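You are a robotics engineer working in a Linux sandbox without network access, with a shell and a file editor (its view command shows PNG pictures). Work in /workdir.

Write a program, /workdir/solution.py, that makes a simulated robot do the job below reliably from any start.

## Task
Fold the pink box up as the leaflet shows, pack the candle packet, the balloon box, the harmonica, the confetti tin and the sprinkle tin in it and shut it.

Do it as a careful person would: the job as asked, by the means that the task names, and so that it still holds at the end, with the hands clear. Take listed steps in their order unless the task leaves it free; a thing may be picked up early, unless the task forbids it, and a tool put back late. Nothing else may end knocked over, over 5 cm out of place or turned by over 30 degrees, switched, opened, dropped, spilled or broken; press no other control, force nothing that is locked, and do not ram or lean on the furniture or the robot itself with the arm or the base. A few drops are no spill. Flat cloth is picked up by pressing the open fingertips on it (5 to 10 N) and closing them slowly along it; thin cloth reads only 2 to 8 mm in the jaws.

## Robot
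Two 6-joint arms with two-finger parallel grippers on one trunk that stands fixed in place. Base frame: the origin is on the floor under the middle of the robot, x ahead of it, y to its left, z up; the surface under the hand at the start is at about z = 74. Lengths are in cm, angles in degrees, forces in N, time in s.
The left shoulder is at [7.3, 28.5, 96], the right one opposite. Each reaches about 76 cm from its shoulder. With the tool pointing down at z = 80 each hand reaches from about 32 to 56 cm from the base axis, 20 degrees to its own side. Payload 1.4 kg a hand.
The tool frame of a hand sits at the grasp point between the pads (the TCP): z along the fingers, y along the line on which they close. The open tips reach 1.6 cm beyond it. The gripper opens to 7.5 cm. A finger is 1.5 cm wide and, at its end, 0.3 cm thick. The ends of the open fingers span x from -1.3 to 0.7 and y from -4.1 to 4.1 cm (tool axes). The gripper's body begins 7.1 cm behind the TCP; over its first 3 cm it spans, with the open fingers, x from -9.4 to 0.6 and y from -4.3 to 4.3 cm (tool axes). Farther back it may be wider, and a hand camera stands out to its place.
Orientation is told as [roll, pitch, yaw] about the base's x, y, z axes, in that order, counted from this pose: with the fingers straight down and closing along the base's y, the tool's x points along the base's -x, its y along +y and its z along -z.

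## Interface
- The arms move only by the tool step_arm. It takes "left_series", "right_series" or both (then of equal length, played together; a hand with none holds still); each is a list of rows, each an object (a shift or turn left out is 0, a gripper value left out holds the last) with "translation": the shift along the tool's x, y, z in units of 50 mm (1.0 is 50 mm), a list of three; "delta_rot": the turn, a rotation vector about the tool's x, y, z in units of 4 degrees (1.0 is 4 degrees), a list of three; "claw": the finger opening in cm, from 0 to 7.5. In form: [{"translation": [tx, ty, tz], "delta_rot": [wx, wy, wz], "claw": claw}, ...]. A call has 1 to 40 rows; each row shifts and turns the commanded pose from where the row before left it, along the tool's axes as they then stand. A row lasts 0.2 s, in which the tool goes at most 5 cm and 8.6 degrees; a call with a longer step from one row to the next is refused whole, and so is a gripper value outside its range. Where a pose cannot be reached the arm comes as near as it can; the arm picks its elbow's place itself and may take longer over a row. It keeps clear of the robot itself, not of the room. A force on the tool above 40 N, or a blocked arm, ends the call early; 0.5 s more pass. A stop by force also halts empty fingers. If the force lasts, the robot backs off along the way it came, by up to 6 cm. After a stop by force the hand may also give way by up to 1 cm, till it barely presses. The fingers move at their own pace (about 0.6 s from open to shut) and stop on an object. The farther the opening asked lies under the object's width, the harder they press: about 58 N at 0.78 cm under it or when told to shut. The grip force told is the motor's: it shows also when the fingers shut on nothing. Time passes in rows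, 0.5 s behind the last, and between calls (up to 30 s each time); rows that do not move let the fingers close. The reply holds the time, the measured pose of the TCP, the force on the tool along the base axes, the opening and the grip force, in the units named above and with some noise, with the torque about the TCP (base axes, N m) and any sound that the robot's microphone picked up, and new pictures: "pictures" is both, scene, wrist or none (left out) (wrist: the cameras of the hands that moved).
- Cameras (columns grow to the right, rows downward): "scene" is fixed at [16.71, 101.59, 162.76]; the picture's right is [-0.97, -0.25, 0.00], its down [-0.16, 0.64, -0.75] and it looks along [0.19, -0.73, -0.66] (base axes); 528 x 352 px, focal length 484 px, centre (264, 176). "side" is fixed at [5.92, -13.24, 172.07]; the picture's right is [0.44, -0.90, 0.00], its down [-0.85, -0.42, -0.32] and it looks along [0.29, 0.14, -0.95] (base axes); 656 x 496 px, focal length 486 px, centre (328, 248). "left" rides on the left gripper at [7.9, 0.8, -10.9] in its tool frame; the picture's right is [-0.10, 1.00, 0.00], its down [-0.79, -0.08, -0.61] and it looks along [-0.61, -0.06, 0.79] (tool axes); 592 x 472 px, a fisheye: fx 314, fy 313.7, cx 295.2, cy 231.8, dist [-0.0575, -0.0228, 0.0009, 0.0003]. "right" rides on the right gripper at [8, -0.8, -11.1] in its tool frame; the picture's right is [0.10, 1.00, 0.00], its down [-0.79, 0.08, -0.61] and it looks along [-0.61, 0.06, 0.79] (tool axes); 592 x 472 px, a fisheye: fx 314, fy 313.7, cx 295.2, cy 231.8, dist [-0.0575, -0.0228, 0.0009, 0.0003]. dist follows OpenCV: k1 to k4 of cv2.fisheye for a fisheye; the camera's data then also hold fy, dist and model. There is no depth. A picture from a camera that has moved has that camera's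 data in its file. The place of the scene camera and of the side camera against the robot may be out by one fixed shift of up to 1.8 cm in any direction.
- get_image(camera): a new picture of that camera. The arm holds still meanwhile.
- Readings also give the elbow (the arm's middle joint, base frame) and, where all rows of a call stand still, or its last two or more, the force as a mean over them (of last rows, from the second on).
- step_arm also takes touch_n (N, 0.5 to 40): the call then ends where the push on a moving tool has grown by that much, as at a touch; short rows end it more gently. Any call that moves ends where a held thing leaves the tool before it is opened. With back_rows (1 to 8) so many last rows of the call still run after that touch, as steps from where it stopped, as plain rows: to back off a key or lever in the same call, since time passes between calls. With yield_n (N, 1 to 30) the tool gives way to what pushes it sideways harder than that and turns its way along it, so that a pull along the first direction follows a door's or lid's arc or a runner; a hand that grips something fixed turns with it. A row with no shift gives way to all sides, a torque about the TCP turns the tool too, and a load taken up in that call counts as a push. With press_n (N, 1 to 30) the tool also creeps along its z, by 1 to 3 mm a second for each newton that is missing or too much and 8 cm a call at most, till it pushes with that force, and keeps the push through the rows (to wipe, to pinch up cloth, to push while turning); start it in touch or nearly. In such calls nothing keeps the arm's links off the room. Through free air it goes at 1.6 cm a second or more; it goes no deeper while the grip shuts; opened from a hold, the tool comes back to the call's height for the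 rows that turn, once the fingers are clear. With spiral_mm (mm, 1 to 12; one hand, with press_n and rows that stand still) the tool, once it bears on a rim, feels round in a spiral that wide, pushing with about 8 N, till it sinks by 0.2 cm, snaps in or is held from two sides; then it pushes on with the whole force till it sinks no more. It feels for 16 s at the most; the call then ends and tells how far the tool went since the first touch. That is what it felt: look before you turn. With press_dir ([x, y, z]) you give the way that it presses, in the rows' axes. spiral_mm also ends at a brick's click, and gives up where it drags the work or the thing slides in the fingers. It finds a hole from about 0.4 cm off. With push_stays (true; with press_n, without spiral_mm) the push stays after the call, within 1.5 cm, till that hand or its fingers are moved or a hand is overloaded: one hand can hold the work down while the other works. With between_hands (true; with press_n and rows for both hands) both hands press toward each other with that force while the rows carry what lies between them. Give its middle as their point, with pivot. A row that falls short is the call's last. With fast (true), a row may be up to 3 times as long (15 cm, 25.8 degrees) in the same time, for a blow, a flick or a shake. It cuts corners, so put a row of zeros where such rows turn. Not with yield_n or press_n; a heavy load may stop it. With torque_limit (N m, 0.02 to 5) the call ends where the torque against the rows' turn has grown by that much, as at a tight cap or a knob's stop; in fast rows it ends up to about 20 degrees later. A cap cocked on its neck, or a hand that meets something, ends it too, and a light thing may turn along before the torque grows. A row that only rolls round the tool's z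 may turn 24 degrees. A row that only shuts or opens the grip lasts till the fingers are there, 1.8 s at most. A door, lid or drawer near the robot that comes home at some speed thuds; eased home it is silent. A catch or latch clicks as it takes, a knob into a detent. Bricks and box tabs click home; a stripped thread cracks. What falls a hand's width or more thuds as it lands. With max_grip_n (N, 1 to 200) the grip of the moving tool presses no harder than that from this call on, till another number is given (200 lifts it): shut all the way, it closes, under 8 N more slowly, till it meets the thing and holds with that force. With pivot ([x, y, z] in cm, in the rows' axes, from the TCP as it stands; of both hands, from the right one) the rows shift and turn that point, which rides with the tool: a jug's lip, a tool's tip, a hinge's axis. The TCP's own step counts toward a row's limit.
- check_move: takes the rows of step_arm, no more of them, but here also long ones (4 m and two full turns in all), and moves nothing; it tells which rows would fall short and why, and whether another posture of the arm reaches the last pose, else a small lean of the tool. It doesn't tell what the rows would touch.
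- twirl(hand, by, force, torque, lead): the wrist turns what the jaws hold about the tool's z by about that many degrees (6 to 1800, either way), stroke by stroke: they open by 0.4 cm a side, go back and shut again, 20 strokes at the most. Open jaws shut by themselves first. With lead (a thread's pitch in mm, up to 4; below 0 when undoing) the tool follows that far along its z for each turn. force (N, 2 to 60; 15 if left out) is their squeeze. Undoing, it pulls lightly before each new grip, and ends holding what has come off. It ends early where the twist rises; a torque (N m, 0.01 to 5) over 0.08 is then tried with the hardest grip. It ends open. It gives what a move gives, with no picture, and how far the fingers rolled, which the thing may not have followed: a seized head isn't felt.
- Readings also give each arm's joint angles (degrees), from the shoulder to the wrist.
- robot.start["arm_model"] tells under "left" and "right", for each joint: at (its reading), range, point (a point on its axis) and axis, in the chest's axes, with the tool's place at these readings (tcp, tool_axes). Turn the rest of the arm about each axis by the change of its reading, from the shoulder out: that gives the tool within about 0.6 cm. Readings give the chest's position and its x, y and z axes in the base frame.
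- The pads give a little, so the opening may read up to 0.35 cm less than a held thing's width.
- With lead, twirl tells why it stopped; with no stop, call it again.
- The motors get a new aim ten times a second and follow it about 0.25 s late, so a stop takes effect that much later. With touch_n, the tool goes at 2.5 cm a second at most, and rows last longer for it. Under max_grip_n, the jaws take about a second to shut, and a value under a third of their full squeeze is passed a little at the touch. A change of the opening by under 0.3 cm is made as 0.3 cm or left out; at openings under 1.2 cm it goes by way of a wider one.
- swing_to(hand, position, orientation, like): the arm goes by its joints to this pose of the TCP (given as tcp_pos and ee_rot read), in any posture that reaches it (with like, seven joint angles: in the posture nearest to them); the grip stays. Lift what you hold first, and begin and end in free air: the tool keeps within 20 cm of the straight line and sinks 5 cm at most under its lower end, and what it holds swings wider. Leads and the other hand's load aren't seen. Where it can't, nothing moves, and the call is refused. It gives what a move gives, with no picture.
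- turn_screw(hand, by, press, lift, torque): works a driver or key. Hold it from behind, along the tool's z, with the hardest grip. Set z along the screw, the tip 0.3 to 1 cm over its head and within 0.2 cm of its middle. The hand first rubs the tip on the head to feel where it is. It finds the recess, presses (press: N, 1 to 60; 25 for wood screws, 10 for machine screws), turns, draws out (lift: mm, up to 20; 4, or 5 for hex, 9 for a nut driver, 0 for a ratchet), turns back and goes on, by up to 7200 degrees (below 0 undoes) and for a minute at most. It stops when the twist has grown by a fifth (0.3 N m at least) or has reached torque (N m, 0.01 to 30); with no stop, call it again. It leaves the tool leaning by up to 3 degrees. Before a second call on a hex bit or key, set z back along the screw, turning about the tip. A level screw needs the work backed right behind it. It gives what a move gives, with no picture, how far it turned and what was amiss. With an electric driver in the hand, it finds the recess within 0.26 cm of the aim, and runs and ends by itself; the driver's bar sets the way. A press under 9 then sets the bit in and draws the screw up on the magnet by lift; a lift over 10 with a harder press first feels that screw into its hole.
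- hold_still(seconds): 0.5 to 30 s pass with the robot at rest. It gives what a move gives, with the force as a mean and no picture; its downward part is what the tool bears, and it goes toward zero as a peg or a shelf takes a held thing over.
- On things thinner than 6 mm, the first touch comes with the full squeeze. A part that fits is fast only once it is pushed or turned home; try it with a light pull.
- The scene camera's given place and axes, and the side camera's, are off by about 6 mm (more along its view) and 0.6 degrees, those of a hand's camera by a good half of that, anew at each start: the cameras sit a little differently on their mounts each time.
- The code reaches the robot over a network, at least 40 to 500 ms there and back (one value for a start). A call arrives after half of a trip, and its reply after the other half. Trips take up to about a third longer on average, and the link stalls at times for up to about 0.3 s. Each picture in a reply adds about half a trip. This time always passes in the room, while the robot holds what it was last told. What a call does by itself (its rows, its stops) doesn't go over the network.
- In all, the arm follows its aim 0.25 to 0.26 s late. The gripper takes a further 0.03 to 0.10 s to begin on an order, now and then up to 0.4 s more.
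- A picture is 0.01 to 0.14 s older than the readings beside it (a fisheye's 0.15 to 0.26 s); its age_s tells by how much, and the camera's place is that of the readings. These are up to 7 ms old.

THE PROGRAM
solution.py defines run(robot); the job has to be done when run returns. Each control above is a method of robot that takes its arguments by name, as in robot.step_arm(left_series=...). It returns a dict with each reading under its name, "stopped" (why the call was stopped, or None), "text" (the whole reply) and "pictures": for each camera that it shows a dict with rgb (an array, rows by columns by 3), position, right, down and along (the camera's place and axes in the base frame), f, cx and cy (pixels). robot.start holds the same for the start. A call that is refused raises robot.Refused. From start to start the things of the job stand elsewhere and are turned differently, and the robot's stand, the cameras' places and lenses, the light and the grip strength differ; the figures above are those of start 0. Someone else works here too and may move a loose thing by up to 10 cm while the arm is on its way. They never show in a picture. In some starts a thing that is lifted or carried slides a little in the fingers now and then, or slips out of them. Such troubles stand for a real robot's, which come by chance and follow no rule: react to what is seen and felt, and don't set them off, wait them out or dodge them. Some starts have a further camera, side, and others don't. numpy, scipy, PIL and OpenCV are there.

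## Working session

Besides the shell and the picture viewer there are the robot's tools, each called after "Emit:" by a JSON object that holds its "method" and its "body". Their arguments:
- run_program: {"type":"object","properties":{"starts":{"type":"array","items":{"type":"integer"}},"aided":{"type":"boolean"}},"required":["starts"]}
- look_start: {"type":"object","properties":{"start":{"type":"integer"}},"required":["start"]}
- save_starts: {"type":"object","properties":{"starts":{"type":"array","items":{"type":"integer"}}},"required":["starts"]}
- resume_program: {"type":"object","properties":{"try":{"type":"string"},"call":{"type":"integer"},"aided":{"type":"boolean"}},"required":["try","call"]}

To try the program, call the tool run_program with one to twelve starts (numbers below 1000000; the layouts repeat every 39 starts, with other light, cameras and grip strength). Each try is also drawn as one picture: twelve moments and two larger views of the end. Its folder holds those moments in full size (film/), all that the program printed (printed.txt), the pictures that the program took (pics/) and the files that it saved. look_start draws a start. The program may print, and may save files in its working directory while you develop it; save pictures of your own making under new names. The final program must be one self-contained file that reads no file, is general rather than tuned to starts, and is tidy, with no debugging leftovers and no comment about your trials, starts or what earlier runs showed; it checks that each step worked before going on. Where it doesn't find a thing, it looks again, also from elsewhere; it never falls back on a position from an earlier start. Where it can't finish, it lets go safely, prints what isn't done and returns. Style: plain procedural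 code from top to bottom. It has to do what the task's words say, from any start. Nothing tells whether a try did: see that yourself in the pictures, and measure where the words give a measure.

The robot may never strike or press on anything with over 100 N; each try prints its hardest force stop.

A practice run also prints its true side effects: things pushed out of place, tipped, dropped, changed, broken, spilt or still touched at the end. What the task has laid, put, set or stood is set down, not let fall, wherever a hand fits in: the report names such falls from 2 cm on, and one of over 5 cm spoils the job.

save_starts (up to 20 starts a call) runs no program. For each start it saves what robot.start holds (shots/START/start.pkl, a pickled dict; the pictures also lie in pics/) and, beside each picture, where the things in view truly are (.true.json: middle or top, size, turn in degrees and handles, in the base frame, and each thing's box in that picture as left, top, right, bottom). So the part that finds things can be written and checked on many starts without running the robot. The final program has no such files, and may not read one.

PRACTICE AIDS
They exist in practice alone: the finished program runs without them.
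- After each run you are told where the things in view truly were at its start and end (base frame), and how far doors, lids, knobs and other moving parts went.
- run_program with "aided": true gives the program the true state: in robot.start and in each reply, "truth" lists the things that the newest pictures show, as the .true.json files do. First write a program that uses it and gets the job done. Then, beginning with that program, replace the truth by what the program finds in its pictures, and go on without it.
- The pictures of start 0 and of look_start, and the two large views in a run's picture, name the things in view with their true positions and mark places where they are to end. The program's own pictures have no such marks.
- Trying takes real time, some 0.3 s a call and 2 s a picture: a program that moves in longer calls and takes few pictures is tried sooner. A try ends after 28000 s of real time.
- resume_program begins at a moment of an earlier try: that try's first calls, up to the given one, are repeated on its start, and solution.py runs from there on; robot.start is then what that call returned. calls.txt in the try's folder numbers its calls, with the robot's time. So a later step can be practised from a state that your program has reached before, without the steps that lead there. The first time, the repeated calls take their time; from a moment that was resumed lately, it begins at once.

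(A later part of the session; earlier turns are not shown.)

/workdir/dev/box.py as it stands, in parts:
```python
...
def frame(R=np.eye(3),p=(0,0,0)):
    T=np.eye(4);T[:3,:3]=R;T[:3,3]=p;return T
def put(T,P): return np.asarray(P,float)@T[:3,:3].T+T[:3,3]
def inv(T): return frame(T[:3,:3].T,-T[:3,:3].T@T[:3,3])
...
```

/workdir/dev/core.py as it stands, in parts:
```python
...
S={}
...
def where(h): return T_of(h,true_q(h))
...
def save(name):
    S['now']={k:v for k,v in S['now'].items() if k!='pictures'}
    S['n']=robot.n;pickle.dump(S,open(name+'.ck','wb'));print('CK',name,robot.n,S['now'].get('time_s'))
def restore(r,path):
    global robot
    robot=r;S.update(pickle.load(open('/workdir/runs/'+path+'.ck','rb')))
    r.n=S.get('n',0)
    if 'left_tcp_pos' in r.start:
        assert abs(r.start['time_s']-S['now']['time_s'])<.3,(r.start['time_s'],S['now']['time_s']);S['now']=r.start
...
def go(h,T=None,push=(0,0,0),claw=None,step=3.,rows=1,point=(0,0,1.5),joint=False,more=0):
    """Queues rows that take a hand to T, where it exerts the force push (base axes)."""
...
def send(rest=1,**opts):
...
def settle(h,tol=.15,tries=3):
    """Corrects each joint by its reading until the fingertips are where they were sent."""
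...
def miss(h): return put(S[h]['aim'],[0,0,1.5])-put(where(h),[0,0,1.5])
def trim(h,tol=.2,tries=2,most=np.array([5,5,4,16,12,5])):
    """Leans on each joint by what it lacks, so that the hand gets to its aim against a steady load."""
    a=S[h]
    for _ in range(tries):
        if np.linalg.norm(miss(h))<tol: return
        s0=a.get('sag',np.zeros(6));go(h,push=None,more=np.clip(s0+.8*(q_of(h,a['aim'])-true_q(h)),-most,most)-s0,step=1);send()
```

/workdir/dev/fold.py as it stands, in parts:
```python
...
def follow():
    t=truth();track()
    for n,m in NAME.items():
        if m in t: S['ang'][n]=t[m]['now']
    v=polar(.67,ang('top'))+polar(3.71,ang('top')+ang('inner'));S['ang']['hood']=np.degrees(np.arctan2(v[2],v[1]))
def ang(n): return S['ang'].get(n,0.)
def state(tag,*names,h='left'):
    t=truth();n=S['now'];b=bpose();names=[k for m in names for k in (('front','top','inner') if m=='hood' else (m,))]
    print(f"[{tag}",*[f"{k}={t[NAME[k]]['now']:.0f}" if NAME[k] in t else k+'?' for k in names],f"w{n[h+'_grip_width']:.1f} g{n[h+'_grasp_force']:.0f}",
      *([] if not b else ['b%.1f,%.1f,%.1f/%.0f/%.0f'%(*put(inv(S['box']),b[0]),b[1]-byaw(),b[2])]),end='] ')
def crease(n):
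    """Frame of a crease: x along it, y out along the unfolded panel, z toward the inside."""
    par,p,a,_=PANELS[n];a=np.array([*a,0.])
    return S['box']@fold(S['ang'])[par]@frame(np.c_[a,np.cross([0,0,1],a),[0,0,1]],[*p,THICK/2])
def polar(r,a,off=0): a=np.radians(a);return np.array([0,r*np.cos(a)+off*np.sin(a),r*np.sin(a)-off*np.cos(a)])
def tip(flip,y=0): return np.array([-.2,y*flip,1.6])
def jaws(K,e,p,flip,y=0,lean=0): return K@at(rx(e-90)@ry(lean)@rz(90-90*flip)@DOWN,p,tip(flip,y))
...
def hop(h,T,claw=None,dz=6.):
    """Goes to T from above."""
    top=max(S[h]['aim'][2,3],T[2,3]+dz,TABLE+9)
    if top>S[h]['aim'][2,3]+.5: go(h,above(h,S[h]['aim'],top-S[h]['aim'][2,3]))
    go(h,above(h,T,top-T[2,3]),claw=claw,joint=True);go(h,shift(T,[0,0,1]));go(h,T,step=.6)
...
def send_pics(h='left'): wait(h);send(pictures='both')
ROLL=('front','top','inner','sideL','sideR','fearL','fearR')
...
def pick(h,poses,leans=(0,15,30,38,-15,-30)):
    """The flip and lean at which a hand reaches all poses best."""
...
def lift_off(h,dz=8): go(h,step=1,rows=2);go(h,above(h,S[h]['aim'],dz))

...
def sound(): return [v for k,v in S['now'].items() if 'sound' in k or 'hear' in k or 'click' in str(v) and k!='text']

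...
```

```bash
cd /workdir; cat dev/fold.py
```

```text
from core import *
import core
NAME={'sideL':'left side','sideR':'right side','fearL':'left front ear','fearR':'right front ear','bearL':'left back ear','bearR':'right back ear',
 'front':'front wall','top':'wall top','inner':'inner wall','back':'back wall','lid':'lid','flap':'lid flap','wingL':'left lid wing','wingR':'right lid wing'}
def follow():
    t=truth();track()
    for n,m in NAME.items():
        if m in t: S['ang'][n]=t[m]['now']
    v=polar(.67,ang('top'))+polar(3.71,ang('top')+ang('inner'));S['ang']['hood']=np.degrees(np.arctan2(v[2],v[1]))
def ang(n): return S['ang'].get(n,0.)
def state(tag,*names,h='left'):
    t=truth();n=S['now'];b=bpose();names=[k for m in names for k in (('front','top','inner') if m=='hood' else (m,))]
    print(f"[{tag}",*[f"{k}={t[NAME[k]]['now']:.0f}" if NAME[k] in t else k+'?' for k in names],f"w{n[h+'_grip_width']:.1f} g{n[h+'_grasp_force']:.0f}",
      *([] if not b else ['b%.1f,%.1f,%.1f/%.0f/%.0f'%(*put(inv(S['box']),b[0]),b[1]-byaw(),b[2])]),end='] ')
def crease(n):
    """Frame of a crease: x along it, y out along the unfolded panel, z toward the inside."""
    par,p,a,_=PANELS[n];a=np.array([*a,0.])
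    return S['box']@fold(S['ang'])[par]@frame(np.c_[a,np.cross([0,0,1],a),[0,0,1]],[*p,THICK/2])
def polar(r,a,off=0): a=np.radians(a);return np.array([0,r*np.cos(a)+off*np.sin(a),r*np.sin(a)-off*np.cos(a)])
def tip(flip,y=0): return np.array([-.2,y*flip,1.6])
def jaws(K,e,p,flip,y=0,lean=0): return K@at(rx(e-90)@ry(lean)@rz(90-90*flip)@DOWN,p,tip(flip,y))
def ease(h,T):
    q=q_of(h,T)
    return -99 if q is None else min(margin(q),3*((balls(h,q)[7:,0]-RADII[7:]).min()-17))
def hop(h,T,claw=None,dz=6.):
    """Goes to T from above."""
    top=max(S[h]['aim'][2,3],T[2,3]+dz,TABLE+9)
    if top>S[h]['aim'][2,3]+.5: go(h,above(h,S[h]['aim'],top-S[h]['aim'][2,3]))
    go(h,above(h,T,top-T[2,3]),claw=claw,joint=True);go(h,shift(T,[0,0,1]));go(h,T,step=.6)
def raise_side(n,h='left',N=28):
    K=crease(n);flip=max((1,-1),key=lambda f:min(ease(h,jaws(K,e,[0,-2,0],f)) for e in(88,120)))
    def P(e,w,d,z=.07,N=N,lat=0,claw=-1,**k):
        go(h,jaws(K,e,[0,-d,z],flip,-w/2),push=K[:3,:3]@[0,-lat,-N],point=tip(flip,-w/2),claw=w if claw==-1 else claw,**k)
    hop(h,jaws(K,87,[0,-.9,1],flip,-2.8),claw=5.6);send(pictures='wrist')
    for k in range(9):
        follow();K=crease(n);th=ang(n)
        if th<4:
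            P(86.5,5.6,.9,1,N=0,step=1);P(86.5,5.6,.9,N=0,step=.5);P(86.5,5.6,.9,step=.5,rows=4);send()
            P(86.5,4.7,.6,step=2,claw=0);send(rest=5,max_grip_n=12 if th<3 else 16);state('sq',n)
            w=S['now'][h+'_grip_width'];e=106 if th<3 else 118;P(e,w,.6,step=.4,claw=None);send();state('top',n)
            P(e,5.6,.6,1.5,N=0,step=1);send(max_grip_n=200);state('open',n);print();continue
        o=3.9*np.sin(np.radians(th));P(88,7.5,3.1,1.5,N=0,step=2);P(88,7.5,3.1,N=0,step=.5);P(88,7.5,3.1,step=.5,rows=4)
        P(88,2.65+3.9*np.cos(np.radians(th)),3.1,step=.5,rows=2,lat=3)
        for a in th+np.array([.35,.7,1])*min(42,25+th):
            v=polar(3.9,a)[1:]+[2.8,-.27];D=np.linalg.norm(v);w=np.sqrt(D*D-o*o)-.15;phi=np.degrees(np.arctan2(v[1],v[0])-np.arcsin(o/D))
            P(90+phi,w,3.1,step=.9,lat=4)
        send();state('top',n);last=th>25
        if last:
            for w in np.arange(w-.6,2.4,-.6): phi*=.7;P(90+phi,w,3.1,step=.9,lat=4)
            send();state('slid',n)
        P(90+phi,7.5,3.1,step=.9,rows=4);P(90,7.5,3.1,1.5,N=0,step=1);send();state('open',n);print()
        if last: follow();return
def pinch_side(n,x=0,h='left',flip=None):
    K=crease(n);flip=flip or max((1,-1),key=lambda f:min(ease(h,jaws(K,e,[x,0,0],f)) for e in(80,112)))
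    hop(h,jaws(K,90,[x,2.3,.6],flip),claw=5.6);go(h,jaws(K,90,[x,.4,.6],flip),claw=1.6,step=.4);go(h,jaws(K,90,[x,0,.6],flip),claw=0);wait(h,2)
    return flip
def let_go(n,flip,x=0,h='left'):
    K=crease(n);go(h,jaws(K,90,[x,1.8,.8],flip),claw=5,step=1,rows=3);go(h,jaws(K,90,[x,1.8,5.5],flip))
def sweep_ear(n,h='left',N=25):
    sx,sy=(-1 if n[-1]=='L' else 1),(-1 if n[0]=='f' else 1)
    def pose(az,w,flip,z=0):
        out=np.array([sx*np.cos(np.radians(az)),sy*np.sin(np.radians(az)),0]);K=S['box']@frame(np.c_[np.cross(out,[0,0,1]),out,[0,0,1]],[sx*(9.65-2.2),sy*(6.33-2.),.2+z])
        return jaws(K,94,[0,0,0],flip,-w/2)
    flip=max((1,-1),key=lambda f:min(ease(h,pose(az,4,f)) for az in(38,100)))
    hop(h,pose(38,7.5,flip),claw=7.5);go(h,push=[0,0,-N],point=tip(flip,-3.75),step=.5,rows=3);send(pictures='wrist');state('in',n,'side'+n[-1])
    for az,w in((48,6.),(65,5.),(85,3.5),(100,2.),(100,.8)):
        go(h,pose(az,w,flip),push=[0,0,-N],point=tip(flip,-w/2),claw=w,step=.5);send();state(az,n,'side'+n[-1])
    go(h,pose(100,6,flip),push=[0,0,-N],point=tip(flip,-3),claw=6,step=.9,rows=3);go(h,pose(100,6,flip,1),step=1);go(h,pose(100,6,flip,7));send(pictures='wrist');state('out',n,'side'+n[-1]);print(flip);follow()
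def carry(n,x,y,yaw,at_x=0,h='left'):
    f=pinch_side(n,at_x,h);send();S['box']=S['gauge']@frame(rz(yaw),[x,y,74]);K=crease(n)
    go(h,jaws(K,90,[at_x,0,.6],f),push=[0,0,-1],step=1.5)
    let_go(n,f,at_x,h);send(pictures='wrist');state('rest',n);follow();print()
def about(K,a,T): return K@frame(rx(a))@inv(K)@T
def brake(n,side,betas,h='left'):
    K=crease(side);C=crease(n);x=np.clip(put(inv(K),C[:3,3])[0],-2.5,2.5);lean=-np.sign(x)*35
    def poses(f): T=jaws(K,90,[x,0,.9],f,lean=lean);return [T,*[about(C,-b,T) for b in betas]]
    f=max((1,-1),key=lambda f:min(ease(h,T) for T in poses(f)));P=poses(f);print(f,[round(ease(h,T)) for T in P])
    hop(h,jaws(K,90,[x,2.3,.9],f,lean=lean),claw=5.6);go(h,jaws(K,90,[x,.4,.9],f,lean=lean),claw=1.6,step=.4);go(h,P[0],claw=0);send(rest=3,pictures='wrist');state('pinch',side,n)
    for b,T in zip(betas,P[1:]):
        go(h,T,push=[0,0,-3],step=1.2);send();state(b,side,n,'top','inner')
    send_pics()
    for T in P[-2::-1]: go(h,T,step=1.5)
    go(h,jaws(K,90,[x,1.8,1],f,lean=lean),claw=5,step=1,rows=3);go(h,jaws(K,90,[x,1.8,7],f,lean=lean));send(pictures='wrist');state('rest',side,n,'top','inner');follow();print()
def send_pics(h='left'): wait(h);send(pictures='both')
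ROLL=('front','top','inner','sideL','sideR','fearL','fearR')
def raise_front(h='left',x=0):
    K=crease('front');th=ang('front')+.5*ang('top')+.4*ang('inner');e=max(th+3,31);r=max(1.2,.95/np.sin(np.radians(th)))+.3
    J=lambda e,p,y=0:jaws(K,e,p+[x,0,0],-1,y,30)
    hop(h,J(e,polar(10,th,.9),1.5),claw=3);go(h,J(e,polar(r,th,.4),1.5),step=1);send(pictures='wrist');state('in',*ROLL)
    go(h,J(e,polar(r,th,.25),.8),claw=1.6,step=.4);go(h,J(e,polar(r,e)),claw=0);wait(h,2);send();state('shut',*ROLL);print()
    for a in(60,90,105,120):
        for b in np.linspace(e,a,4)[1:]: go(h,J(b,polar(r,b)),push=[0,0,-6],step=1.2)
        e=a;send();state(a,*ROLL);print()
    for b in(105,90,75,60): go(h,J(b,polar(r,b)),step=1.2)
    go(h,claw=2);wait(h,2);go(h,J(60,polar(6,60)),step=1);send(pictures='wrist');state('rest',*ROLL);follow();print()
def strip(a,b,s): return polar(3.92,a)+polar(.67,(a+b)/2)+polar(s,b)
def pick(h,poses,leans=(0,15,30,38,-15,-30)):
    """The flip and lean at which a hand reaches all poses best."""
    O=balls(other(h),q_of(other(h),S[other(h)]['aim']))
    def room(T):
        q=q_of(h,T)
        if q is None: return -99
        b=balls(h,q);return min(margin(q),q[2]-25,3*clearance(b,O),6*((b[7:,0]-RADII[7:]).min()-17),10*((b[:-2,2]-RADII[:-2]).min()-74.3))
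    best=max((min(15,*[room(T) for T in poses(f,l)])-abs(l)/10,f,l) for f in(1,-1) for l in leans)
    if best[0]<3: print('!! room',h,best)
    return best[1:]
def anchor(x,y,N=15,h='left',e=130):
    K=S['box']@frame(rz(180),[x,y,THICK]);P=lambda f,l:[jaws(K,e,[0,0,.15],f,0,l)];f,l=pick(h,P)
    hop(h,P(f,l)[0],claw=0);go(h,push=[0,0,-N],step=.5,rows=3)
def lift_off(h,dz=8): go(h,step=1,rows=2);go(h,above(h,S[h]['aim'],dz))

WIDTH={'sideL':3.9,'sideR':3.9,'wingL':2.88,'wingR':2.88,'flap':3.0,'inner':3.71,'hood':4.38}
ALONG={'wingL':17.5,'wingR':-17.5}
def hinge(n): return crease('top' if n=='hood' else n)@frame(p=[ALONG.get(n,0),0,0])
def ratchet(n,h='left',N=24,goal=24,d=3.):
    W=WIDTH[n];K=hinge(n);flip=max((1,-1),key=lambda f:min(ease(h,jaws(K,e,[0,-2,0],f)) for e in(88,115)))
    def P(e,w,d,z=.07,N=N,lat=0,claw=-1,**k):
        go(h,jaws(K,e,[0,-d,z],flip,-w/2),push=K[:3,:3]@[0,-lat,-N],point=tip(flip,-w/2),claw=w if claw==-1 else claw,**k)
    hop(h,jaws(K,87,[0,-.9,1],flip,-W/2-.85),claw=W+1.7);send(pictures='wrist')
    for k in range(7):
        follow();K=hinge(n);th=ang(n)
        if th>goal: return flip
        if th<4:
            P(86.5,W+1.7,.9,1,N=0,step=1);send();settle(h);P(86.5,W+1.7,.9,N=0,step=.5);P(86.5,W+1.7,.9,step=.5,rows=4);send()
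            print(put(inv(K)@where(h),tip(flip,-W/2-.85)),end='')
            P(86.5,W+.8,.6,step=2,claw=0);send(rest=5,max_grip_n=12 if th<3 else 16);state('sq',n,h=h)
            w=S['now'][h+'_grip_width'];e=106 if th<3 and n!='hood' else 116;P(e,w,.6,step=.4,claw=None);send();state('top',n,h=h)
            P(e,W+1.7,.6,1.5,N=0,step=1);send(max_grip_n=200);state('open',n,h=h);print();continue
        o=W*np.sin(np.radians(th));w=min(7.5,W+d+.7);P(88,w,d,1.5,N=0,step=2);P(88,w,d,N=0,step=.5);P(88,w,d,step=.5,rows=4)
        P(88,d-.45+W*np.cos(np.radians(th)),d,step=.5,rows=2,lat=3)
        for a in th+np.array([.35,.7,1])*min(42,28+th):
            v=polar(W,a)[1:]+[d-.3,-.27];D=np.linalg.norm(v);w=np.sqrt(D*D-o*o)-.15;phi=np.degrees(np.arctan2(v[1],v[0])-np.arcsin(o/D))
            P(90+phi,w,d,step=.9,lat=4)
        send();state('top',n,h=h)
        P(90+phi,7.5,d,step=.9,rows=4);P(90,7.5,d,1.5,N=0,step=1);send();state('open',n,h=h);print()


def overfold(n,steps,h='left',N=8,x=0,e=None,r=.8,deep=None):
    W=WIDTH[n];K=hinge(n);th=ang(n);e=e or min(90,th+28);root=np.array([x,0,0])+(polar(.67,35) if n=='hood' else 0);W-=.67*(n=='hood')
    flip,lean=pick(h,lambda f,l:[jaws(K,a,root+polar(r,a),f,0,l) for a in(e,90,max(steps))]+[jaws(K,e,root+polar(W+3,e),f,0,l)]);print(flip,lean)
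    J=lambda e,p,y=0:jaws(K,e,p+root,flip,y,lean)
    w=W*np.sin(np.radians(e-th))+1.6
    hop(h,J(e,polar(W+1.5,e,-.7),-w/2),claw=w);go(h,J(e,polar(r+.3,e,-.7),-w/2),step=1.2);send();settle(h)
    go(h,J(e,polar(r+.2,e,-.3),-.8),claw=1.6,step=.4);go(h,J(e,polar(r,e)),claw=0);wait(h,2);send();state('shut',n,h=h)
    for a in steps:
        for b in np.linspace(e,a,3)[1:]: go(h,J(b,polar(r,b)),push=[0,0,-N],step=1.2)
        e=a;send();D=inv(K)@where(h);state(a,n,h=h);print(round(np.degrees(np.arctan2(-D[2,2],-D[1,2]))),put(D,tip(flip)),K[:3,:3].T@S['now'][h+'_contact_force'])
    back=deep or max(70,.55*(e-10))
    for b in np.linspace(e,back,4)[1:]: go(h,J(b,polar(r,b)),step=1.5)
    go(h,claw=2.);wait(h,2)
    if deep:
        go(h,jaws(K,deep,[x,0,.15],flip,0,lean),push=[0,0,-8],step=.4);go(h,push=[0,0,-8],claw=0);wait(h,2);send();state('deep',n,h=h)
        go(h,J(80,polar(.5,80)),claw=3,step=.5)
    go(h,J(back,polar(W+2,back)),step=1.2);send(pictures='wrist');state('rest',n,h=h);print();follow()


def lift_front(h='right',x=-2.5,N=22):
    K=crease('front')@frame(p=[-x,0,0])
    f,l=pick(h,lambda f,l:[jaws(K,62,[0,6.5,.3],f,3.75,l),jaws(K,92,[0,0,.6],f,2.6,l),jaws(K,90,[0,0,4],f,2.6,l)],(0,15,30));print(f,l);dz=.85*np.sin(np.radians(abs(l)))
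    def P(tag,e,y,z,F,w=7.5,side=1,**k):
        go(h,jaws(K,e,[0,y,z+dz*np.sin(np.radians(e))],f,side*w/2,l),push=K[:3,:3]@[0,-F[0],F[1]],point=tip(f,side*w/2),claw=w,step=.6,**k)
        if tag: send();state(tag,*ROLL,h=h);print(put(inv(K)@where(h),tip(f,w/2)),K[:3,:3].T@S['now'][h+'_contact_force'])
    hop(h,jaws(K,62,[0,6.8,1.],f,3.75,l),claw=7.5);send(pictures='wrist');settle(h);P('',62,6.2,.1,(0,-3),rows=2)
    P('push',62,4.6,.1,(6,-1))
    P('a',62,4.1,1.2,(5,3))
    P('b',65,3.2,2.2,(4,3))
    P('c',78,1.7,2.8,(5,2))
    P('d',90,.13,2.,(6,0),5.4)
    P('e',91,.13,.3,(7,0),5.4)
    P('hold',91,-5.27,.13,(0,-N),5.4,-1,rows=4)
    return K,f,l
def stand_side(n,y=2.5,h='left',fl=None,z=1.5):
    K=crease(n)@frame(p=[y if n=='sideL' else -y,0,0])
    f,l=fl or pick(h,lambda f,l:[jaws(K,90,[0,0,z],f,0,l) for z in(1.3,8)],(0,15,30,45,-15,-30,-45));print(f,l)
    J=lambda y,z:jaws(K,90,[0,y,z],f,0,l)
    hop(h,J(1.8,z),claw=4.6);send();settle(h);go(h,J(-1.9,z),claw=3.6,step=.4,push=K[:3,:3]@[0,-2,0]);wait(h,2);send(pictures='wrist');state('stood',*ROLL);print()
    return J
def release(J,h='left'):
    go(h,J(.6,2.5),claw=4,step=.6);go(h,J(1.,7));send(pictures='wrist');state('free',*ROLL);print()


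def span(K,I,O,f,l,dz=0):
    """Jaw pose and opening that put the inner and outer fingertip at two points of a crease's cross-section."""
    v=np.subtract(O,I);w=np.hypot(*v);e=90+np.degrees(np.arctan2(v[1],v[0]));c=np.add(I,O)/2
    return jaws(K,e,np.r_[0,c]+polar(dz,e),f,0,l),w
def sound(): return [v for k,v in S['now'].items() if 'sound' in k or 'hear' in k or 'click' in str(v) and k!='text']

def hold_wall(n,y=0.,h='left',d=4.2,N=22,fl=None):
    K=crease(n)@frame(p=[y if n=='sideL' else -y,0,0])
    f,l=fl or pick(h,lambda f,l:[jaws(K,92,[0,-d,z],f,-3.5,l) for z in(.5,8)],(0,15,30,-15,-30));print(f,l);dz=.85*np.sin(np.radians(abs(l)))
    def P(w,z=.13,N=N,lat=0,**k): go(h,jaws(K,92,[0,-d,z+dz],f,-w/2,l),push=K[:3,:3]@[0,-lat,-N],point=tip(f,-w/2),claw=w,**k)
    hop(h,jaws(K,92,[0,-d,1+dz],f,-3.75,l),claw=7.5);send();settle(h);P(7.5,N=0,step=.5);P(7.5,step=.5,rows=4);P(d+.1,lat=3,step=.4);send(pictures='wrist');state('stood',*ROLL,'bearR');print()
    return K,f,l
def poke_side(n,y=3.,h='left'):
    sx=-1 if n=='sideL' else 1;K=lambda x,z:S['box']@frame(rz(180),[sx*x,y,z])
    J=lambda x,z,f,l:jaws(K(x,z),112,[0,0,0],f,0,l);f,l=pick(h,lambda f,l:[J(x,2.6,f,l) for x in(13.5,10)],(30,));print(f,l)
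    hop(h,J(14.3,2.3,f,l),claw=0);go(h,J(12.3,2.3,f,l),step=1);go(h,J(10.4,2.8,f,l),push=bdir([-sx*4,0,0]),step=.6);send(pictures='wrist');state('poke',*ROLL)
    go(h,J(13.5,2.8,f,l),step=1);go(h,above(h,S[h]['aim'],6));send();state('free',*ROLL);print()


def close_hood(h='right',x=0,f=-1,l=30):
    K=crease('front')@frame(p=[-x,0,0]);dz=.85*np.sin(np.radians(abs(l)))
    def P(tag,e,y,z,w,side,F=None,fix=True,**k):
        go(h,jaws(K,e,np.r_[0,y,z]+polar(dz,e),f,side*w/2,l),push=None if F is None else K[:3,:3]@[0,-F[0],F[1]],point=tip(f,side*w/2),claw=w,step=.6,**k)
        if tag:
            send();m=K[:3,:3].T@miss(h)
            if fix: trim(h,.3,1)
            state(tag,*ROLL,h=h);print(m[1:],put(inv(K)@where(h),tip(f,side*w/2))[1:],(K[:3,:3].T@S['now'][h+'_contact_force']).round(0),sound())
    P('',90,.13,.6,5.4,1,(3,0),rows=3)
    P('up',88,0,3.4,5.4,1,(3,1),False)
    P('ridge',88,-.5,4.9,5.4,1,(3,-1),False)
    P('on',88,-2.2,5.4,5.4,1,(3,-4),False)
    P('press',86,-2.5,3.9,5.4,1,(1,-7))
    P('',84,-2.5,3.9,2,1);P('shut',88,-2.5,3.9,.1,1,rows=4)
    P('',105,-2.6,4.1,.1,-1);P('wide',110,-2.6,4.1,4.2,-1,rows=5,fix=False)
    P('down',84,-2.5,3.6,4.2,-1)
    P('45',86,-2.2,2.8,2.6,-1)
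    P('70',90,-1.4,1.7,1.6,-1,(0,-2),False)
    P('90',90,-.8,1.2,.93,-1,(0,0),False)
    send_pics(h);save('rolled')
    P('sq',90,-.6,1.2,.5,-1,(0,0),False,rows=3)
```

```bash
cd /workdir; cat dev/box.py dev/kin.py
```

```text
import numpy as np,cv2
from scipy.spatial.transform import Rotation as Ro
from scipy.optimize import least_squares
from scipy.ndimage import map_coordinates
from kin import *
THICK=.26
def mirror(half): return half+[(-x,y) for x,y in half[::-1]]
# name: parent, a point of the crease, its direction, outline
PANELS={'base':(None,(0,0),(1,0),mirror([(9.65,-6.65),(9.65,6.65)])),
 'front':('base',(0,-6.65),(-1,0),mirror([(9.75,-6.65),(9.75,-10.57)])),
 'top':('front',(0,-10.57),(-1,0),mirror([(9.35,-10.57),(9.35,-11.24)])),
 'inner':('top',(0,-11.24),(-1,0),mirror([(9.3,-11.24),(9.1,-14.95),(7.1,-14.95),(6.9,-15.28),(3.8,-15.28),(3.6,-14.95)])),
 'back':('base',(0,6.65),(1,0),mirror([(9.55,6.65),(9.55,10.57)])),
 'lid':('back',(0,10.57),(1,0),mirror([(9.1,10.57),(9.1,22.89)])),
 'flap':('lid',(0,22.89),(1,0),mirror([(8.45,22.89),(7.35,25.9)]))}
for s,k in ((-1,'L'),(1,'R')):
    m=lambda pts:[(s*x,y) for x,y in pts]
    PANELS['side'+k]=('base',(s*9.65,0),(0,-s),m([(9.65,-6.33),(13.55,-6.33),(13.55,6.33),(9.65,6.33)]))
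    PANELS['fear'+k]=('side'+k,(0,-6.33),(-1,0),m([(9.95,-6.33),(9.95,-11.25),(12.4,-11.25),(13.35,-9.4),(13.35,-6.33)]))
    PANELS['bear'+k]=('side'+k,(0,6.33),(1,0),m([(9.9,6.33),(13.3,6.33),(13.3,8.9),(12.3,10.85),(9.9,10.85)]))
    PANELS['wing'+k]=('lid',(s*9.22,0),(0,-s),m([(9.1,11.1),(10.2,11.7),(11.3,13.),(12.1,14.7),(12.1,21.05),(9.1,22.2)]))
def frame(R=np.eye(3),p=(0,0,0)):
    T=np.eye(4);T[:3,:3]=R;T[:3,3]=p;return T
def put(T,P): return np.asarray(P,float)@T[:3,:3].T+T[:3,3]
def inv(T): return frame(T[:3,:3].T,-T[:3,:3].T@T[:3,3])
def turn(v): return Ro.from_rotvec(np.radians(v)).as_matrix()
def fold(ang):
    T={}
    for n,(par,p,a,_) in PANELS.items():
        if par is None: T[n]=np.eye(4);continue
        R=turn(np.array([*a,0])*ang.get(n,0.));p=np.array([*p,THICK/2]);T[n]=T[par]@frame(R,p-R@p)
    return T
def proj(pic,T,P):
    d=(P-T[:3,3])@T[:3,:3]
    x,y,z=d[...,0],d[...,1],d[...,2]
    if pic.get('model')=='fisheye':
        r=np.hypot(x,y)+1e-9; t=np.minimum(np.arctan2(r,z),1.45); k=pic['dist']
        td=t*(1+k[0]*t**2+k[1]*t**4+k[2]*t**6+k[3]*t**8)
        return np.stack([pic['cx']+pic['f']*td*x/r,pic['cy']+pic['fy']*td*y/r],-1)
    return np.stack([pic['cx']+pic['f']*x/z,pic['cy']+pic['f']*y/z],-1)
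def rays(pic,q):
    q=np.asarray(q,float);x=(q[...,0]-pic['cx'])/pic['f'];y=(q[...,1]-pic['cy'])/pic.get('fy',pic['f'])
    if pic.get('model')!='fisheye': return np.stack([x,y,np.ones_like(x)],-1)
    r=np.hypot(x,y)+1e-9;t=r.copy();k=pic['dist']
    for _ in range(12): t=r/(1+k[0]*t**2+k[1]*t**4+k[2]*t**6+k[3]*t**8);t=np.minimum(t,1.45)
    return np.stack([np.sin(t)*x/r,np.sin(t)*y/r,np.cos(t)],-1)
def cam(pic):
    u,_,v=np.linalg.svd(np.array([pic['right'],pic['down'],pic['along']],float).T)
    return frame(u@v,pic['position'])
def rim():
    out={}
    for n,(_,_,_,poly) in PANELS.items():
        poly=np.array(poly);area=np.sum(poly[:,0]*np.roll(poly[:,1],-1)-poly[:,1]*np.roll(poly[:,0],-1))
        if area<0: poly=poly[::-1]
        P=[];D=[];ring=[]
        for a,b in zip(poly,np.roll(poly,-1,0)):
            l=np.linalg.norm(b-a);k=max(1,int(l/.45))
            ring+=[a+(b-a)*i/k for i in range(k)]
            if l>1: P+=[a+(b-a)*(i+.5)/k for i in range(k)];D+=[(b-a)/l]*k
        out[n]=(np.array(ring),np.array(P),np.array(D))
    return out
RIM=rim()
def lift(P,z): return np.c_[P,np.full(len(P),z)]
def silhouette(pic,C,F):
    mask=np.zeros(pic['rgb'].shape[:2],np.uint8)
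    for n,(ring,_,_) in RIM.items():
        for z in (0,THICK/2,THICK):
            cv2.fillPoly(mask,[np.round(proj(pic,C,put(F[n],lift(ring,z)))*16).astype(np.int32)],1,shift=4)
    return mask
def pinkness(rgb):
    f=cv2.GaussianBlur(rgb.astype(np.float32),(0,0),.8)
    return f[...,0]-f[...,1]
def edges(pic,C,ang,w):
    """Silhouette points of the model with the pink edge found across each."""
    F=fold(ang);mask=silhouette(pic,C,F);f=pic.setdefault('pink',pinkness(pic['rgb']));out=[]
    for name,(_,P,D) in RIM.items():
        P3=lift(P,THICK);D3=lift(D,0);N3=np.c_[D[:,1],-D[:,0],np.zeros(len(P))];c=put(inv(F[name]),C[:3,3])
        P3[(((c-P3)*N3).sum(1)>0)==(c[2]>0),2]=0.
        at=lambda X:proj(pic,C,put(F[name],X))
        q=at(P3);t=at(P3+.1*D3)-q;t/=np.linalg.norm(t,axis=1)[:,None]+1e-9;n=np.c_[t[:,1],-t[:,0]]
        sm=lambda d:map_coordinates(mask,(q+d*n).T[::-1],order=0,cval=1)
        a,b=(sm(3)|sm(6)),(sm(-3)|sm(-6));n[a>b]*=-1;use=a!=b
        s=np.arange(-w-4,w+4.01,.5);xy=q[:,None]+s[None,:,None]*n[:,None]
        v=map_coordinates(f,[xy[...,1],xy[...,0]],order=1)
        g=(v[:,:-4]-v[:,4:])[:,5:-5];k=np.clip(g.argmax(1),1,g.shape[1]-2);i=np.arange(len(P))
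        d=np.minimum(g[i,k-1]-2*g[i,k]+g[i,k+1],-1e-3);off=s[k+7]+.5*np.clip(.5*(g[i,k-1]-g[i,k+1])/d,-1,1)
        ok=use&(v[i,k+1]>15)&(v[i,k+13]<-10)
        if ok.any(): out.append((name,P3[ok],(q+off[:,None]*n)[ok],n[ok]))
    return out
def nudge(C,x): return frame(turn(x[3:6])@C[:3,:3],C[:3,3]+x[:3])
def misfit(pic,C,ang,found):
    F=fold(ang)
    return np.concatenate([((proj(pic,C,put(F[name],P))-q)*n).sum(1) for name,P,q,n in found]+[np.zeros(0)])
def fit(pic,C,ang,free={},widths=(25,20,12,6,4,3),sp=2.,sr=4.):
    x=np.zeros(6+len(free));sig=np.r_[[sp]*3,[sr]*3,list(free.values())]
    cur=lambda x:(nudge(C,x),{**ang,**{n:ang.get(n,0)+v for n,v in zip(free,x[6:])}})
    for w in widths:
        found=edges(pic,*cur(x),w)
        r=least_squares(lambda x:np.r_[misfit(pic,*cur(x),found),2*x/sig],x,loss='soft_l1',f_scale=w/6);x=r.x
    e=misfit(pic,*cur(x),found)
    return (*cur(x),found,e)
def draw(pic,C,ang,found=()):
    im=pic['rgb'].copy();F=fold(ang)
    for n,(ring,_,_) in RIM.items():
        cv2.polylines(im,[np.round(proj(pic,C,put(F[n],lift(ring,THICK/2)))*16).astype(np.int32)],True,(0,0,255),1,cv2.LINE_AA,4)
    for _,_,q,_ in found:
        for a in q: cv2.circle(im,tuple(int(round(v)) for v in a),1,(255,255,0),-1)
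    return im
MOUNT={h:frame(np.linalg.qr(np.array([[.098*g,.995,0],[-.788,.078*g,-.611],[-.609,.06*g,.791]]).T)[0],(8.03,-.78*g,-11.05)) for h,g in SG.items()}
for h in SG:
    R=MOUNT[h][:3,:3];R*=np.sign([R[1,0],-R[0,1],R[2,2]])
def tip_pixels(pic,h):
    g=cv2.GaussianBlur(pic['rgb'].astype(np.float32).max(2),(0,0),.7);out=[]
    for cx,cy in {'left':[(217,197),(378,185)],'right':[(213,186),(374,198)]}[h]:
        w=cv2.resize(g[cy-24:cy+40,cx-32:cx+32],None,fx=4,fy=4,interpolation=cv2.INTER_CUBIC)
        dark=np.percentile(w[200:],15);m=w<(dark+np.median(w[:120]))/2
        n,lab,st,_=cv2.connectedComponentsWithStats(m.astype(np.uint8));k=1+st[1:,4].argmax()
        v,u=np.nonzero(lab==k);top=v<v.min()+12
        out.append([cx-32+(u[top].mean()+.5)/4-.5,cy-24+(v[top].mean()+.5)/4-.5])
    return np.array(out)
import numpy as np
from scipy.spatial.transform import Rotation as Ro
DOWN=np.diag([-1.,1.,-1.])
T0=np.array([[0,0,1.],[0,1,0],[-1,0,0]])
SG={'left':-1,'right':1}
LIM=np.array([[-148,173],[-88,118],[2,175],[-88,88],[2,178],[-118,118.]])
def rx(a): a=np.radians(a);c,s=np.cos(a),np.sin(a);return np.array([[1,0,0],[0,c,-s],[0,s,c]])
def ry(a): a=np.radians(a);c,s=np.cos(a),np.sin(a);return np.array([[c,0,s],[0,1,0],[-s,0,c]])
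def rz(a): a=np.radians(a);c,s=np.cos(a),np.sin(a);return np.array([[c,-s,0],[s,c,0],[0,0,1]])
def rot(e): return rz(e[2])@ry(e[1])@rx(e[0])@DOWN
def eul(R): return Ro.from_matrix(R@DOWN).as_euler('xyz',degrees=True)
def chain(h,q):
    g=SG[h];A=rz(g*q[0]);o=np.array([6.,-30.*g,96.])
    p2=o+A@[2,0,0];B=A@ry(q[1]);p3=p2+B@[0,0,26.4];C=B@ry(q[2]-90);p4=p3+C@[24.5,0,6.]
    D=C@ry(q[3]);p5=p4+D@[7.4,0,0];E=D@rz(-g*(q[4]-90));F=E@rx(g*q[5])
    pts=np.array([o,p2,p3,p4,p5,p5]);ax=np.array([[0,0,g],A[:,1],A[:,1],A[:,1],-g*D[:,2],g*E[:,0]])
    return p5+F@[16.63,0,-4.4],F@T0,pts,ax
def fk(h,q): return chain(h,q)[:2]
def jac(h,q):
    p,R,pts,ax=chain(h,q)
    return np.vstack([np.cross(ax,p-pts).T,ax.T])
def ik(h,p,R):
    g=SG[h];F=R@T0.T;W=np.asarray(p)-F@[16.63,0,-4.4]-[6.,-30.*g,96.]
    yaw=np.degrees(np.arctan2(W[1],W[0]));G=rz(-yaw)@F
    a5=np.degrees(np.arcsin(np.clip(G[1,0],-1,1)));ph=np.degrees(np.arctan2(-G[2,0],G[0,0]))
    if ph<-100: ph+=360
    X=(ry(ph)@rz(a5)).T@G;a6=np.degrees(np.arctan2(X[2,1],X[1,1]))
    u=np.hypot(W[0],W[1])-2-7.4*np.cos(np.radians(ph));v=W[2]+7.4*np.sin(np.radians(ph))
    L1,L2=26.4,np.hypot(24.5,6);c=(u*u+v*v-L1*L1-L2*L2)/(2*L1*L2)
    if abs(c)>1: return None
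    e=np.arccos(c);q2=np.degrees(np.arctan2(u,v)-np.arctan2(L2*np.sin(e),L1+L2*np.cos(e)))
    q3=np.degrees(e+np.arctan2(6,24.5))
    return np.array([g*yaw,q2,q3,ph-q2-q3+90,90-g*a5,g*a6])
def margin(q): return -99 if q is None else float(np.min(np.minimum(q-LIM[:,0],LIM[:,1]-q)))
def pose(r,h): return np.array(r[h+'_tcp_pos'],float),rot(r[h+'_ee_rot'])
def joints(r,h): return np.delete(np.array(r[h+'_joint angles'],float),2)
```

```bash
cd /workdir; cat solution.py; cat dev/rec.py dev/vis0.py tools/dry.py tools/common.py; ls runs | tail -8; ls runs/055_start35 tmp | head -60
```

```text
import sys; sys.path.insert(0,'/workdir/dev')
from fold import *; from rec import Rec
import core
np.set_printoptions(precision=2,suppress=True,linewidth=160,legacy='1.25')
def run(robot):
    robot=Rec(robot);restore(robot,'053_start35/stood')
    close_hood(l=42)
import pickle, time
class Rec:
    """Records all calls into log.pkl in the run folder."""
    def __init__(s, robot):
        s.r=robot; s.start=robot.start; s.Refused=robot.Refused; s.f=open('log.pkl','wb'); s.n=0
        s.note('start',None,robot.start)
    def note(s,name,args,rep):
        pickle.dump((name,args,rep),s.f); s.f.flush()
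    def __getattr__(s,name):
        fn=getattr(s.r,name)
        def call(**k):
            rep=fn(**k); s.n+=1; s.note(name,k,rep); return rep
        return call
def load(path):
    out=[]
    with open(path+'/log.pkl','rb') as f:
        while True:
            try: out.append(pickle.load(f))
            except EOFError: return out
import numpy as np,cv2
from scipy.spatial.transform import Rotation as Ro
from scipy.optimize import least_squares
from scipy.ndimage import map_coordinates
def proj(pic,C,A,P):
    d=(P-C)@A
    x,y,z=d[...,0],d[...,1],d[...,2]
    if pic.get('model')=='fisheye':
        r=np.hypot(x,y)+1e-9; t=np.arctan2(r,z); k=pic['dist']
        td=t*(1+k[0]*t**2+k[1]*t**4+k[2]*t**6+k[3]*t**8)
        return np.stack([pic['cx']+pic['f']*td*x/r,pic['cy']+pic['fy']*td*y/r],-1)
    return np.stack([pic['cx']+pic['f']*x/z,pic['cy']+pic['f']*y/z],-1)
def cam(pic):
    A=np.array([pic['right'],pic['down'],pic['along']],float).T
    u,_,v=np.linalg.svd(A)
    return np.array(pic['position'],float),u@v
def ortho(pic,C,A,xr,yr,ppc,z):
    u,v=np.meshgrid(np.arange(xr[0],xr[1],1/ppc),np.arange(yr[1],yr[0],-1/ppc))
    q=proj(pic,C,A,np.stack([u,v,np.full(u.shape,z)],-1)).astype(np.float32)
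    return cv2.remap(pic['rgb'],q[...,0],q[...,1],cv2.INTER_CUBIC)
"""Kinematics-only dry run of solution.py from a checkpoint."""
import sys,os,runpy;sys.path.insert(0,'/workdir/dev')
os.chdir('/workdir/tmp')
import core,numpy as np
from core import *
class Fake:
    Refused=RuntimeError
    start={};n=0
    def reply(s):
        r=dict(S['now']);r['stopped']=None
        for h in HANDS:
            T=T_of(h,q_of(h,S[h]['aim'])-S[h]['off']);r[h+'_tcp_pos']=T[:3,3];r[h+'_ee_rot']=eul(T[:3,:3]);r[h+'_joint angles']=np.insert(q_of(h,T),2,0);r[h+'_grip_width']=S[h]['claw']
        return r
    def step_arm(s,**k):
        s.n+=1;Q={}
        for h in HANDS:
            rows=k.get(h+'_series',[]);T=S[h]['cmd'];Q[h]=[]
            for r in rows[::-1]:
                assert np.linalg.norm(r['translation'])<1 and np.linalg.norm(r.get('delta_rot',0))<2.14,r
                q=q_of(h,T);Q[h].insert(0,q+S[h]['off']-S[h].get('sag',0))
                T=T@inv(frame(turn(4*np.array(r.get('delta_rot',[0,0,0.]))),5*np.array(r['translation'])))
        n=max(map(len,Q.values()));worst={}
        if n<40:
          for i in range(n):
            B=[balls(h,Q[h][i] if Q[h] else q_of(h,S[h]['aim'])) for h in HANDS];v={'arms':clearance(*B)}
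            for h,b in zip(HANDS,B):
                if Q[h]: v['table '+h]=(b[:-2,2]-RADII[:-2]).min()-TABLE+.5;v['body '+h]=(b[7:,0]-RADII[7:]).min()-17
            for a,x in v.items():
                if x<worst.get(a,(0,))[0]: worst[a]=(round(float(x),1),i,n)
        if worst: print('\n  !! call',s.n,worst)
        return s.reply()
    def hold_still(s,**k): return s.reply()
    def swing_to(s,**k): return s.reply()
    def get_image(s,camera): return {'pictures':{camera:None}}
core.DRY=True
runpy.run_path('/workdir/solution.py')['run'](Fake())
import json,pickle,glob,numpy as np,cv2
from PIL import Image
def truth(s):
    th={}
    for f in glob.glob(f'/workdir/shots/{s}/pics/*.true.json'):
        for t in json.load(open(f))['things']: th[t['name']]=t
    return th
def start(s): return pickle.load(open(f'/workdir/shots/{s}/start.pkl','rb'))
def project(pic,P):
    P=np.asarray(P,float); d=P-np.array(pic['position'])
    x=d@np.array(pic['right']);y=d@np.array(pic['down']);z=d@np.array(pic['along'])
    if pic.get('model')=='fisheye':
        r=np.hypot(x,y)+1e-9; t=np.arctan2(r,z); k=pic['dist']
        td=t*(1+k[0]*t**2+k[1]*t**4+k[2]*t**6+k[3]*t**8)
        return np.stack([pic['cx']+pic['f']*td*x/r,pic['cy']+pic['fy']*td*y/r],-1)
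    return np.stack([pic['cx']+pic['f']*x/z,pic['cy']+pic['f']*y/z],-1)
def ortho(pic,c,yaw,xr,yr,ppc,z):
    y=np.radians(yaw);R=np.array([[np.cos(y),-np.sin(y)],[np.sin(y),np.cos(y)]])
    u,v=np.meshgrid(np.arange(xr[0],xr[1],1/ppc),np.arange(yr[1],yr[0],-1/ppc))
    p=np.stack([u,v],-1)@R.T+np.array(c[:2])
    P=np.concatenate([p,np.full(u.shape+(1,),z)],-1)
    q=project(pic,P).astype(np.float32)
    return cv2.remap(pic['rgb'],q[...,0],q[...,1],cv2.INTER_CUBIC)
048_start35
049_start35
050_start35
051_start35
052_start35
053_start35
054_start35
055_start35
runs/055_start35:
calls.txt
film
film.png
log.pkl
pics
printed.txt
solution.py

tmp:
a.png
b.png
brake.ck
cal.pkl
colldata.pkl
creased.ck
creep.ck
ear.ck
flap.ck
front.ck
held.ck
hood.ck
inner.ck
lift.ck
log.pkl
mid.ck
over.ck
roll1.ck
roll2.ck
rolled.ck
sides.ck
stood.ck
t.py
up.ck
wing.ck
wingL.ck
```

View /workdir/start0/pics/000_scene.png

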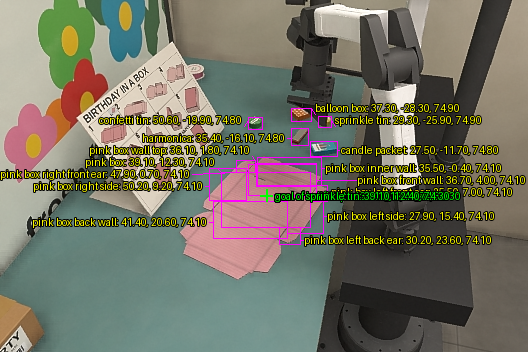

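View /workdir/start0/pics/000_side.png

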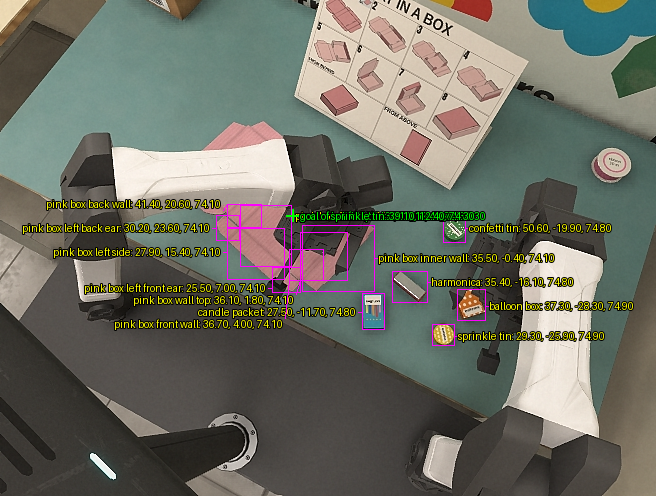

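```bash
cd /workdir
cat runs/053_start35/solution.py; cat runs/053_start35/printed.txt | cut -c1-220 | head -30
cat >> dev/fold.py <<'E'


def hood_pt(phi,t,i,s,off=0): return polar(3.92,phi)+polar(.67,phi+t)+polar(s,phi+t+i,off)
def unhold(h='left'):
    a=S[h];T=a['aim'];w=a['claw'];side=-np.sign((T[:3,1]@(T[:3,3]-S['box'][:3,3])))
    go(h,T@frame(p=[0,-side*(7.5-w)/2,0]),push=None,claw=7.5,step=.8,rows=3);lift_off(h,8)
def push_hood(h='left',x=5.,s=2.7):
    K=crease('front')@frame(p=[-x,0,0]);phi,t0,i0=ang('front'),ang('top'),ang('inner')
    way=[(t0,i0,150,0),(32,62,148,5),(45,75,142,5),(60,82,136,5),(75,86,132,5),(88,90,128,6)]
    f,l=pick(h,lambda f,l:[jaws(K,e,hood_pt(88,t,i,s,.5),f,0,l) for t,i,e,_ in way],(0,15,30,-15));print(f,l)
    hop(h,jaws(K,150,hood_pt(phi,t0,i0,s,1.4),f,0,l),claw=0,dz=3);send(pictures='wrist');settle(h);state('over',*ROLL);print()
    for t,i,e,F in way[1:]:
        n=-polar(0,max(phi+t+i,195),1)
        go(h,jaws(K,e,hood_pt(phi+2,t,i,s,.4),f,0,l),push=K[:3,:3]@(F*n),step=.4);send(pictures='wrist');m=K[:3,:3].T@miss(h);trim(h,.3,1)
        state(t+i,*ROLL);print(m[1:],put(inv(K)@where(h),tip(f))[1:],(K[:3,:3].T@S['now'][h+'_contact_force']).round(0),sound())
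    send_pics(h)
E
cat > solution.py <<'E'
import sys; sys.path.insert(0,'/workdir/dev')
from fold import *; from rec import Rec
import core
np.set_printoptions(precision=2,suppress=True,linewidth=160,legacy='1.25')
def run(robot):
    robot=Rec(robot);restore(robot,'053_start35/stood')
    unhold();send(pictures='wrist');state('free',*ROLL);follow();save('free')
    push_hood();save('rolled')
E
python tools/dry.py 2>&1 | grep -E '!!|Error|line|^-?1 '
```

```text
import sys; sys.path.insert(0,'/workdir/dev')
from fold import *; from rec import Rec
import core
np.set_printoptions(precision=2,suppress=True,linewidth=160,legacy='1.25')
def run(robot):
    robot=Rec(robot);restore(robot,'050_start35/held');follow()
    release(stand_side('sideL',3.5,fl=(1,45),z=2.))
    hold_wall('sideR',2.5,fl=(-1,-30));save('stood')
    close_hood()
1 45
[stood front=84 top=17 inner=42 sideL=92 sideR=54 fearL=89 fearR=96 w3.7 g2 b0.3,0.4,0.1/1/0] 
[free front=84 top=17 inner=42 sideL=66 sideR=54 fearL=87 fearR=96 w4.0 g0 b0.3,0.4,0.1/1/0] 
-1 -30
[stood front=84 top=17 inner=42 sideL=65 sideR=87 fearL=87 fearR=89 bearR=52 w4.3 g0 b0.3,0.4,0.1/1/0] 
CK stood 213 627.4
[up front=86 top=17 inner=42 sideL=62 sideR=87 fearL=93 fearR=89 w5.4 g2 b0.1,0.8,0.1/-1/0] [ 0.62 -5.94  3.62] [ 0.57 -0.62  3.13] [-0.96  1.52 -3.5 ] []
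[over front=85 top=17 inner=42 sideL=61 sideR=87 fearL=92 fearR=89 w6.1 g1 b0.1,0.9,0.1/-1/0] [ 0.54 -5.01  7.72] [ 0.44 -0.33  3.97] [-0.37  1.41 -2.7 ] []
[on front=79 top=20 inner=46 sideL=60 sideR=87 fearL=88 fearR=88 w4.8 g0 b0.0,0.9,0.1/-1/0] [ 0.1 -4.2  9.9] [-0.15 -1.34  6.09] [-0.76  1.72  1.  ] []
[touch front=80 top=25 inner=59 sideL=64 sideR=87 fearL=97 fearR=88 w4.2 g0 b0.0,0.9,0.1/-1/0] [-0.07 -4.86  8.01] [-0.27 -1.78  5.43] [ 0.3  -0.01  7.5 ] []
[flat front=65 top=26 inner=68 sideL=67 sideR=87 fearL=80 fearR=86 w3.7 g0 b0.0,0.9,0.1/-1/0] [-0.15 -3.79  6.63] [-0.25 -0.55  5.19] [ 1.85  2.15 11.6 ] []
[45 front=64 top=26 inner=68 sideL=67 sideR=87 fearL=80 fearR=86 w2.9 g0 b0.0,0.9,0.1/-1/0] [-0.21 -3.35  5.6 ] [-0.25 -0.66  5.32] [ 3.01  0.43 10.3 ] []
[70 front=70 top=26 inner=68 sideL=67 sideR=87 fearL=90 fearR=87 w1.6 g4 b0.0,0.9,0.1/-1/0] [-0.34 -2.73  5.37] [-0.36 -1.13  5.3 ] [ 3.99  3.5  10.7 ] []
[90 front=67 top=27 inner=68 sideL=67 sideR=87 fearL=86 fearR=87 w1.1 g13 b0.0,0.9,0.1/-1/0] [-0.27 -2.47  5.47] [-0.29 -1.54  5.43] [ 4.19 -0.5   9.6 ] []
CK rolled 222 642.3
[sq front=66 top=28 inner=68 sideL=68 sideR=87 fearL=85 fearR=87 w0.8 g20 b0.0,0.9,0.1/-1/0] []
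  !! call 1 {'table left': (-2.2, 2, 16)}
!! room left (-1.5069916726310781, -1, -15)
-1 -15
  !! call 2 {'arms': (-0.4, 13, 26)}
  !! call 7 {'arms': (-0.5, 3, 4)}
  !! call 8 {'arms': (-0.5, 1, 2)}
```

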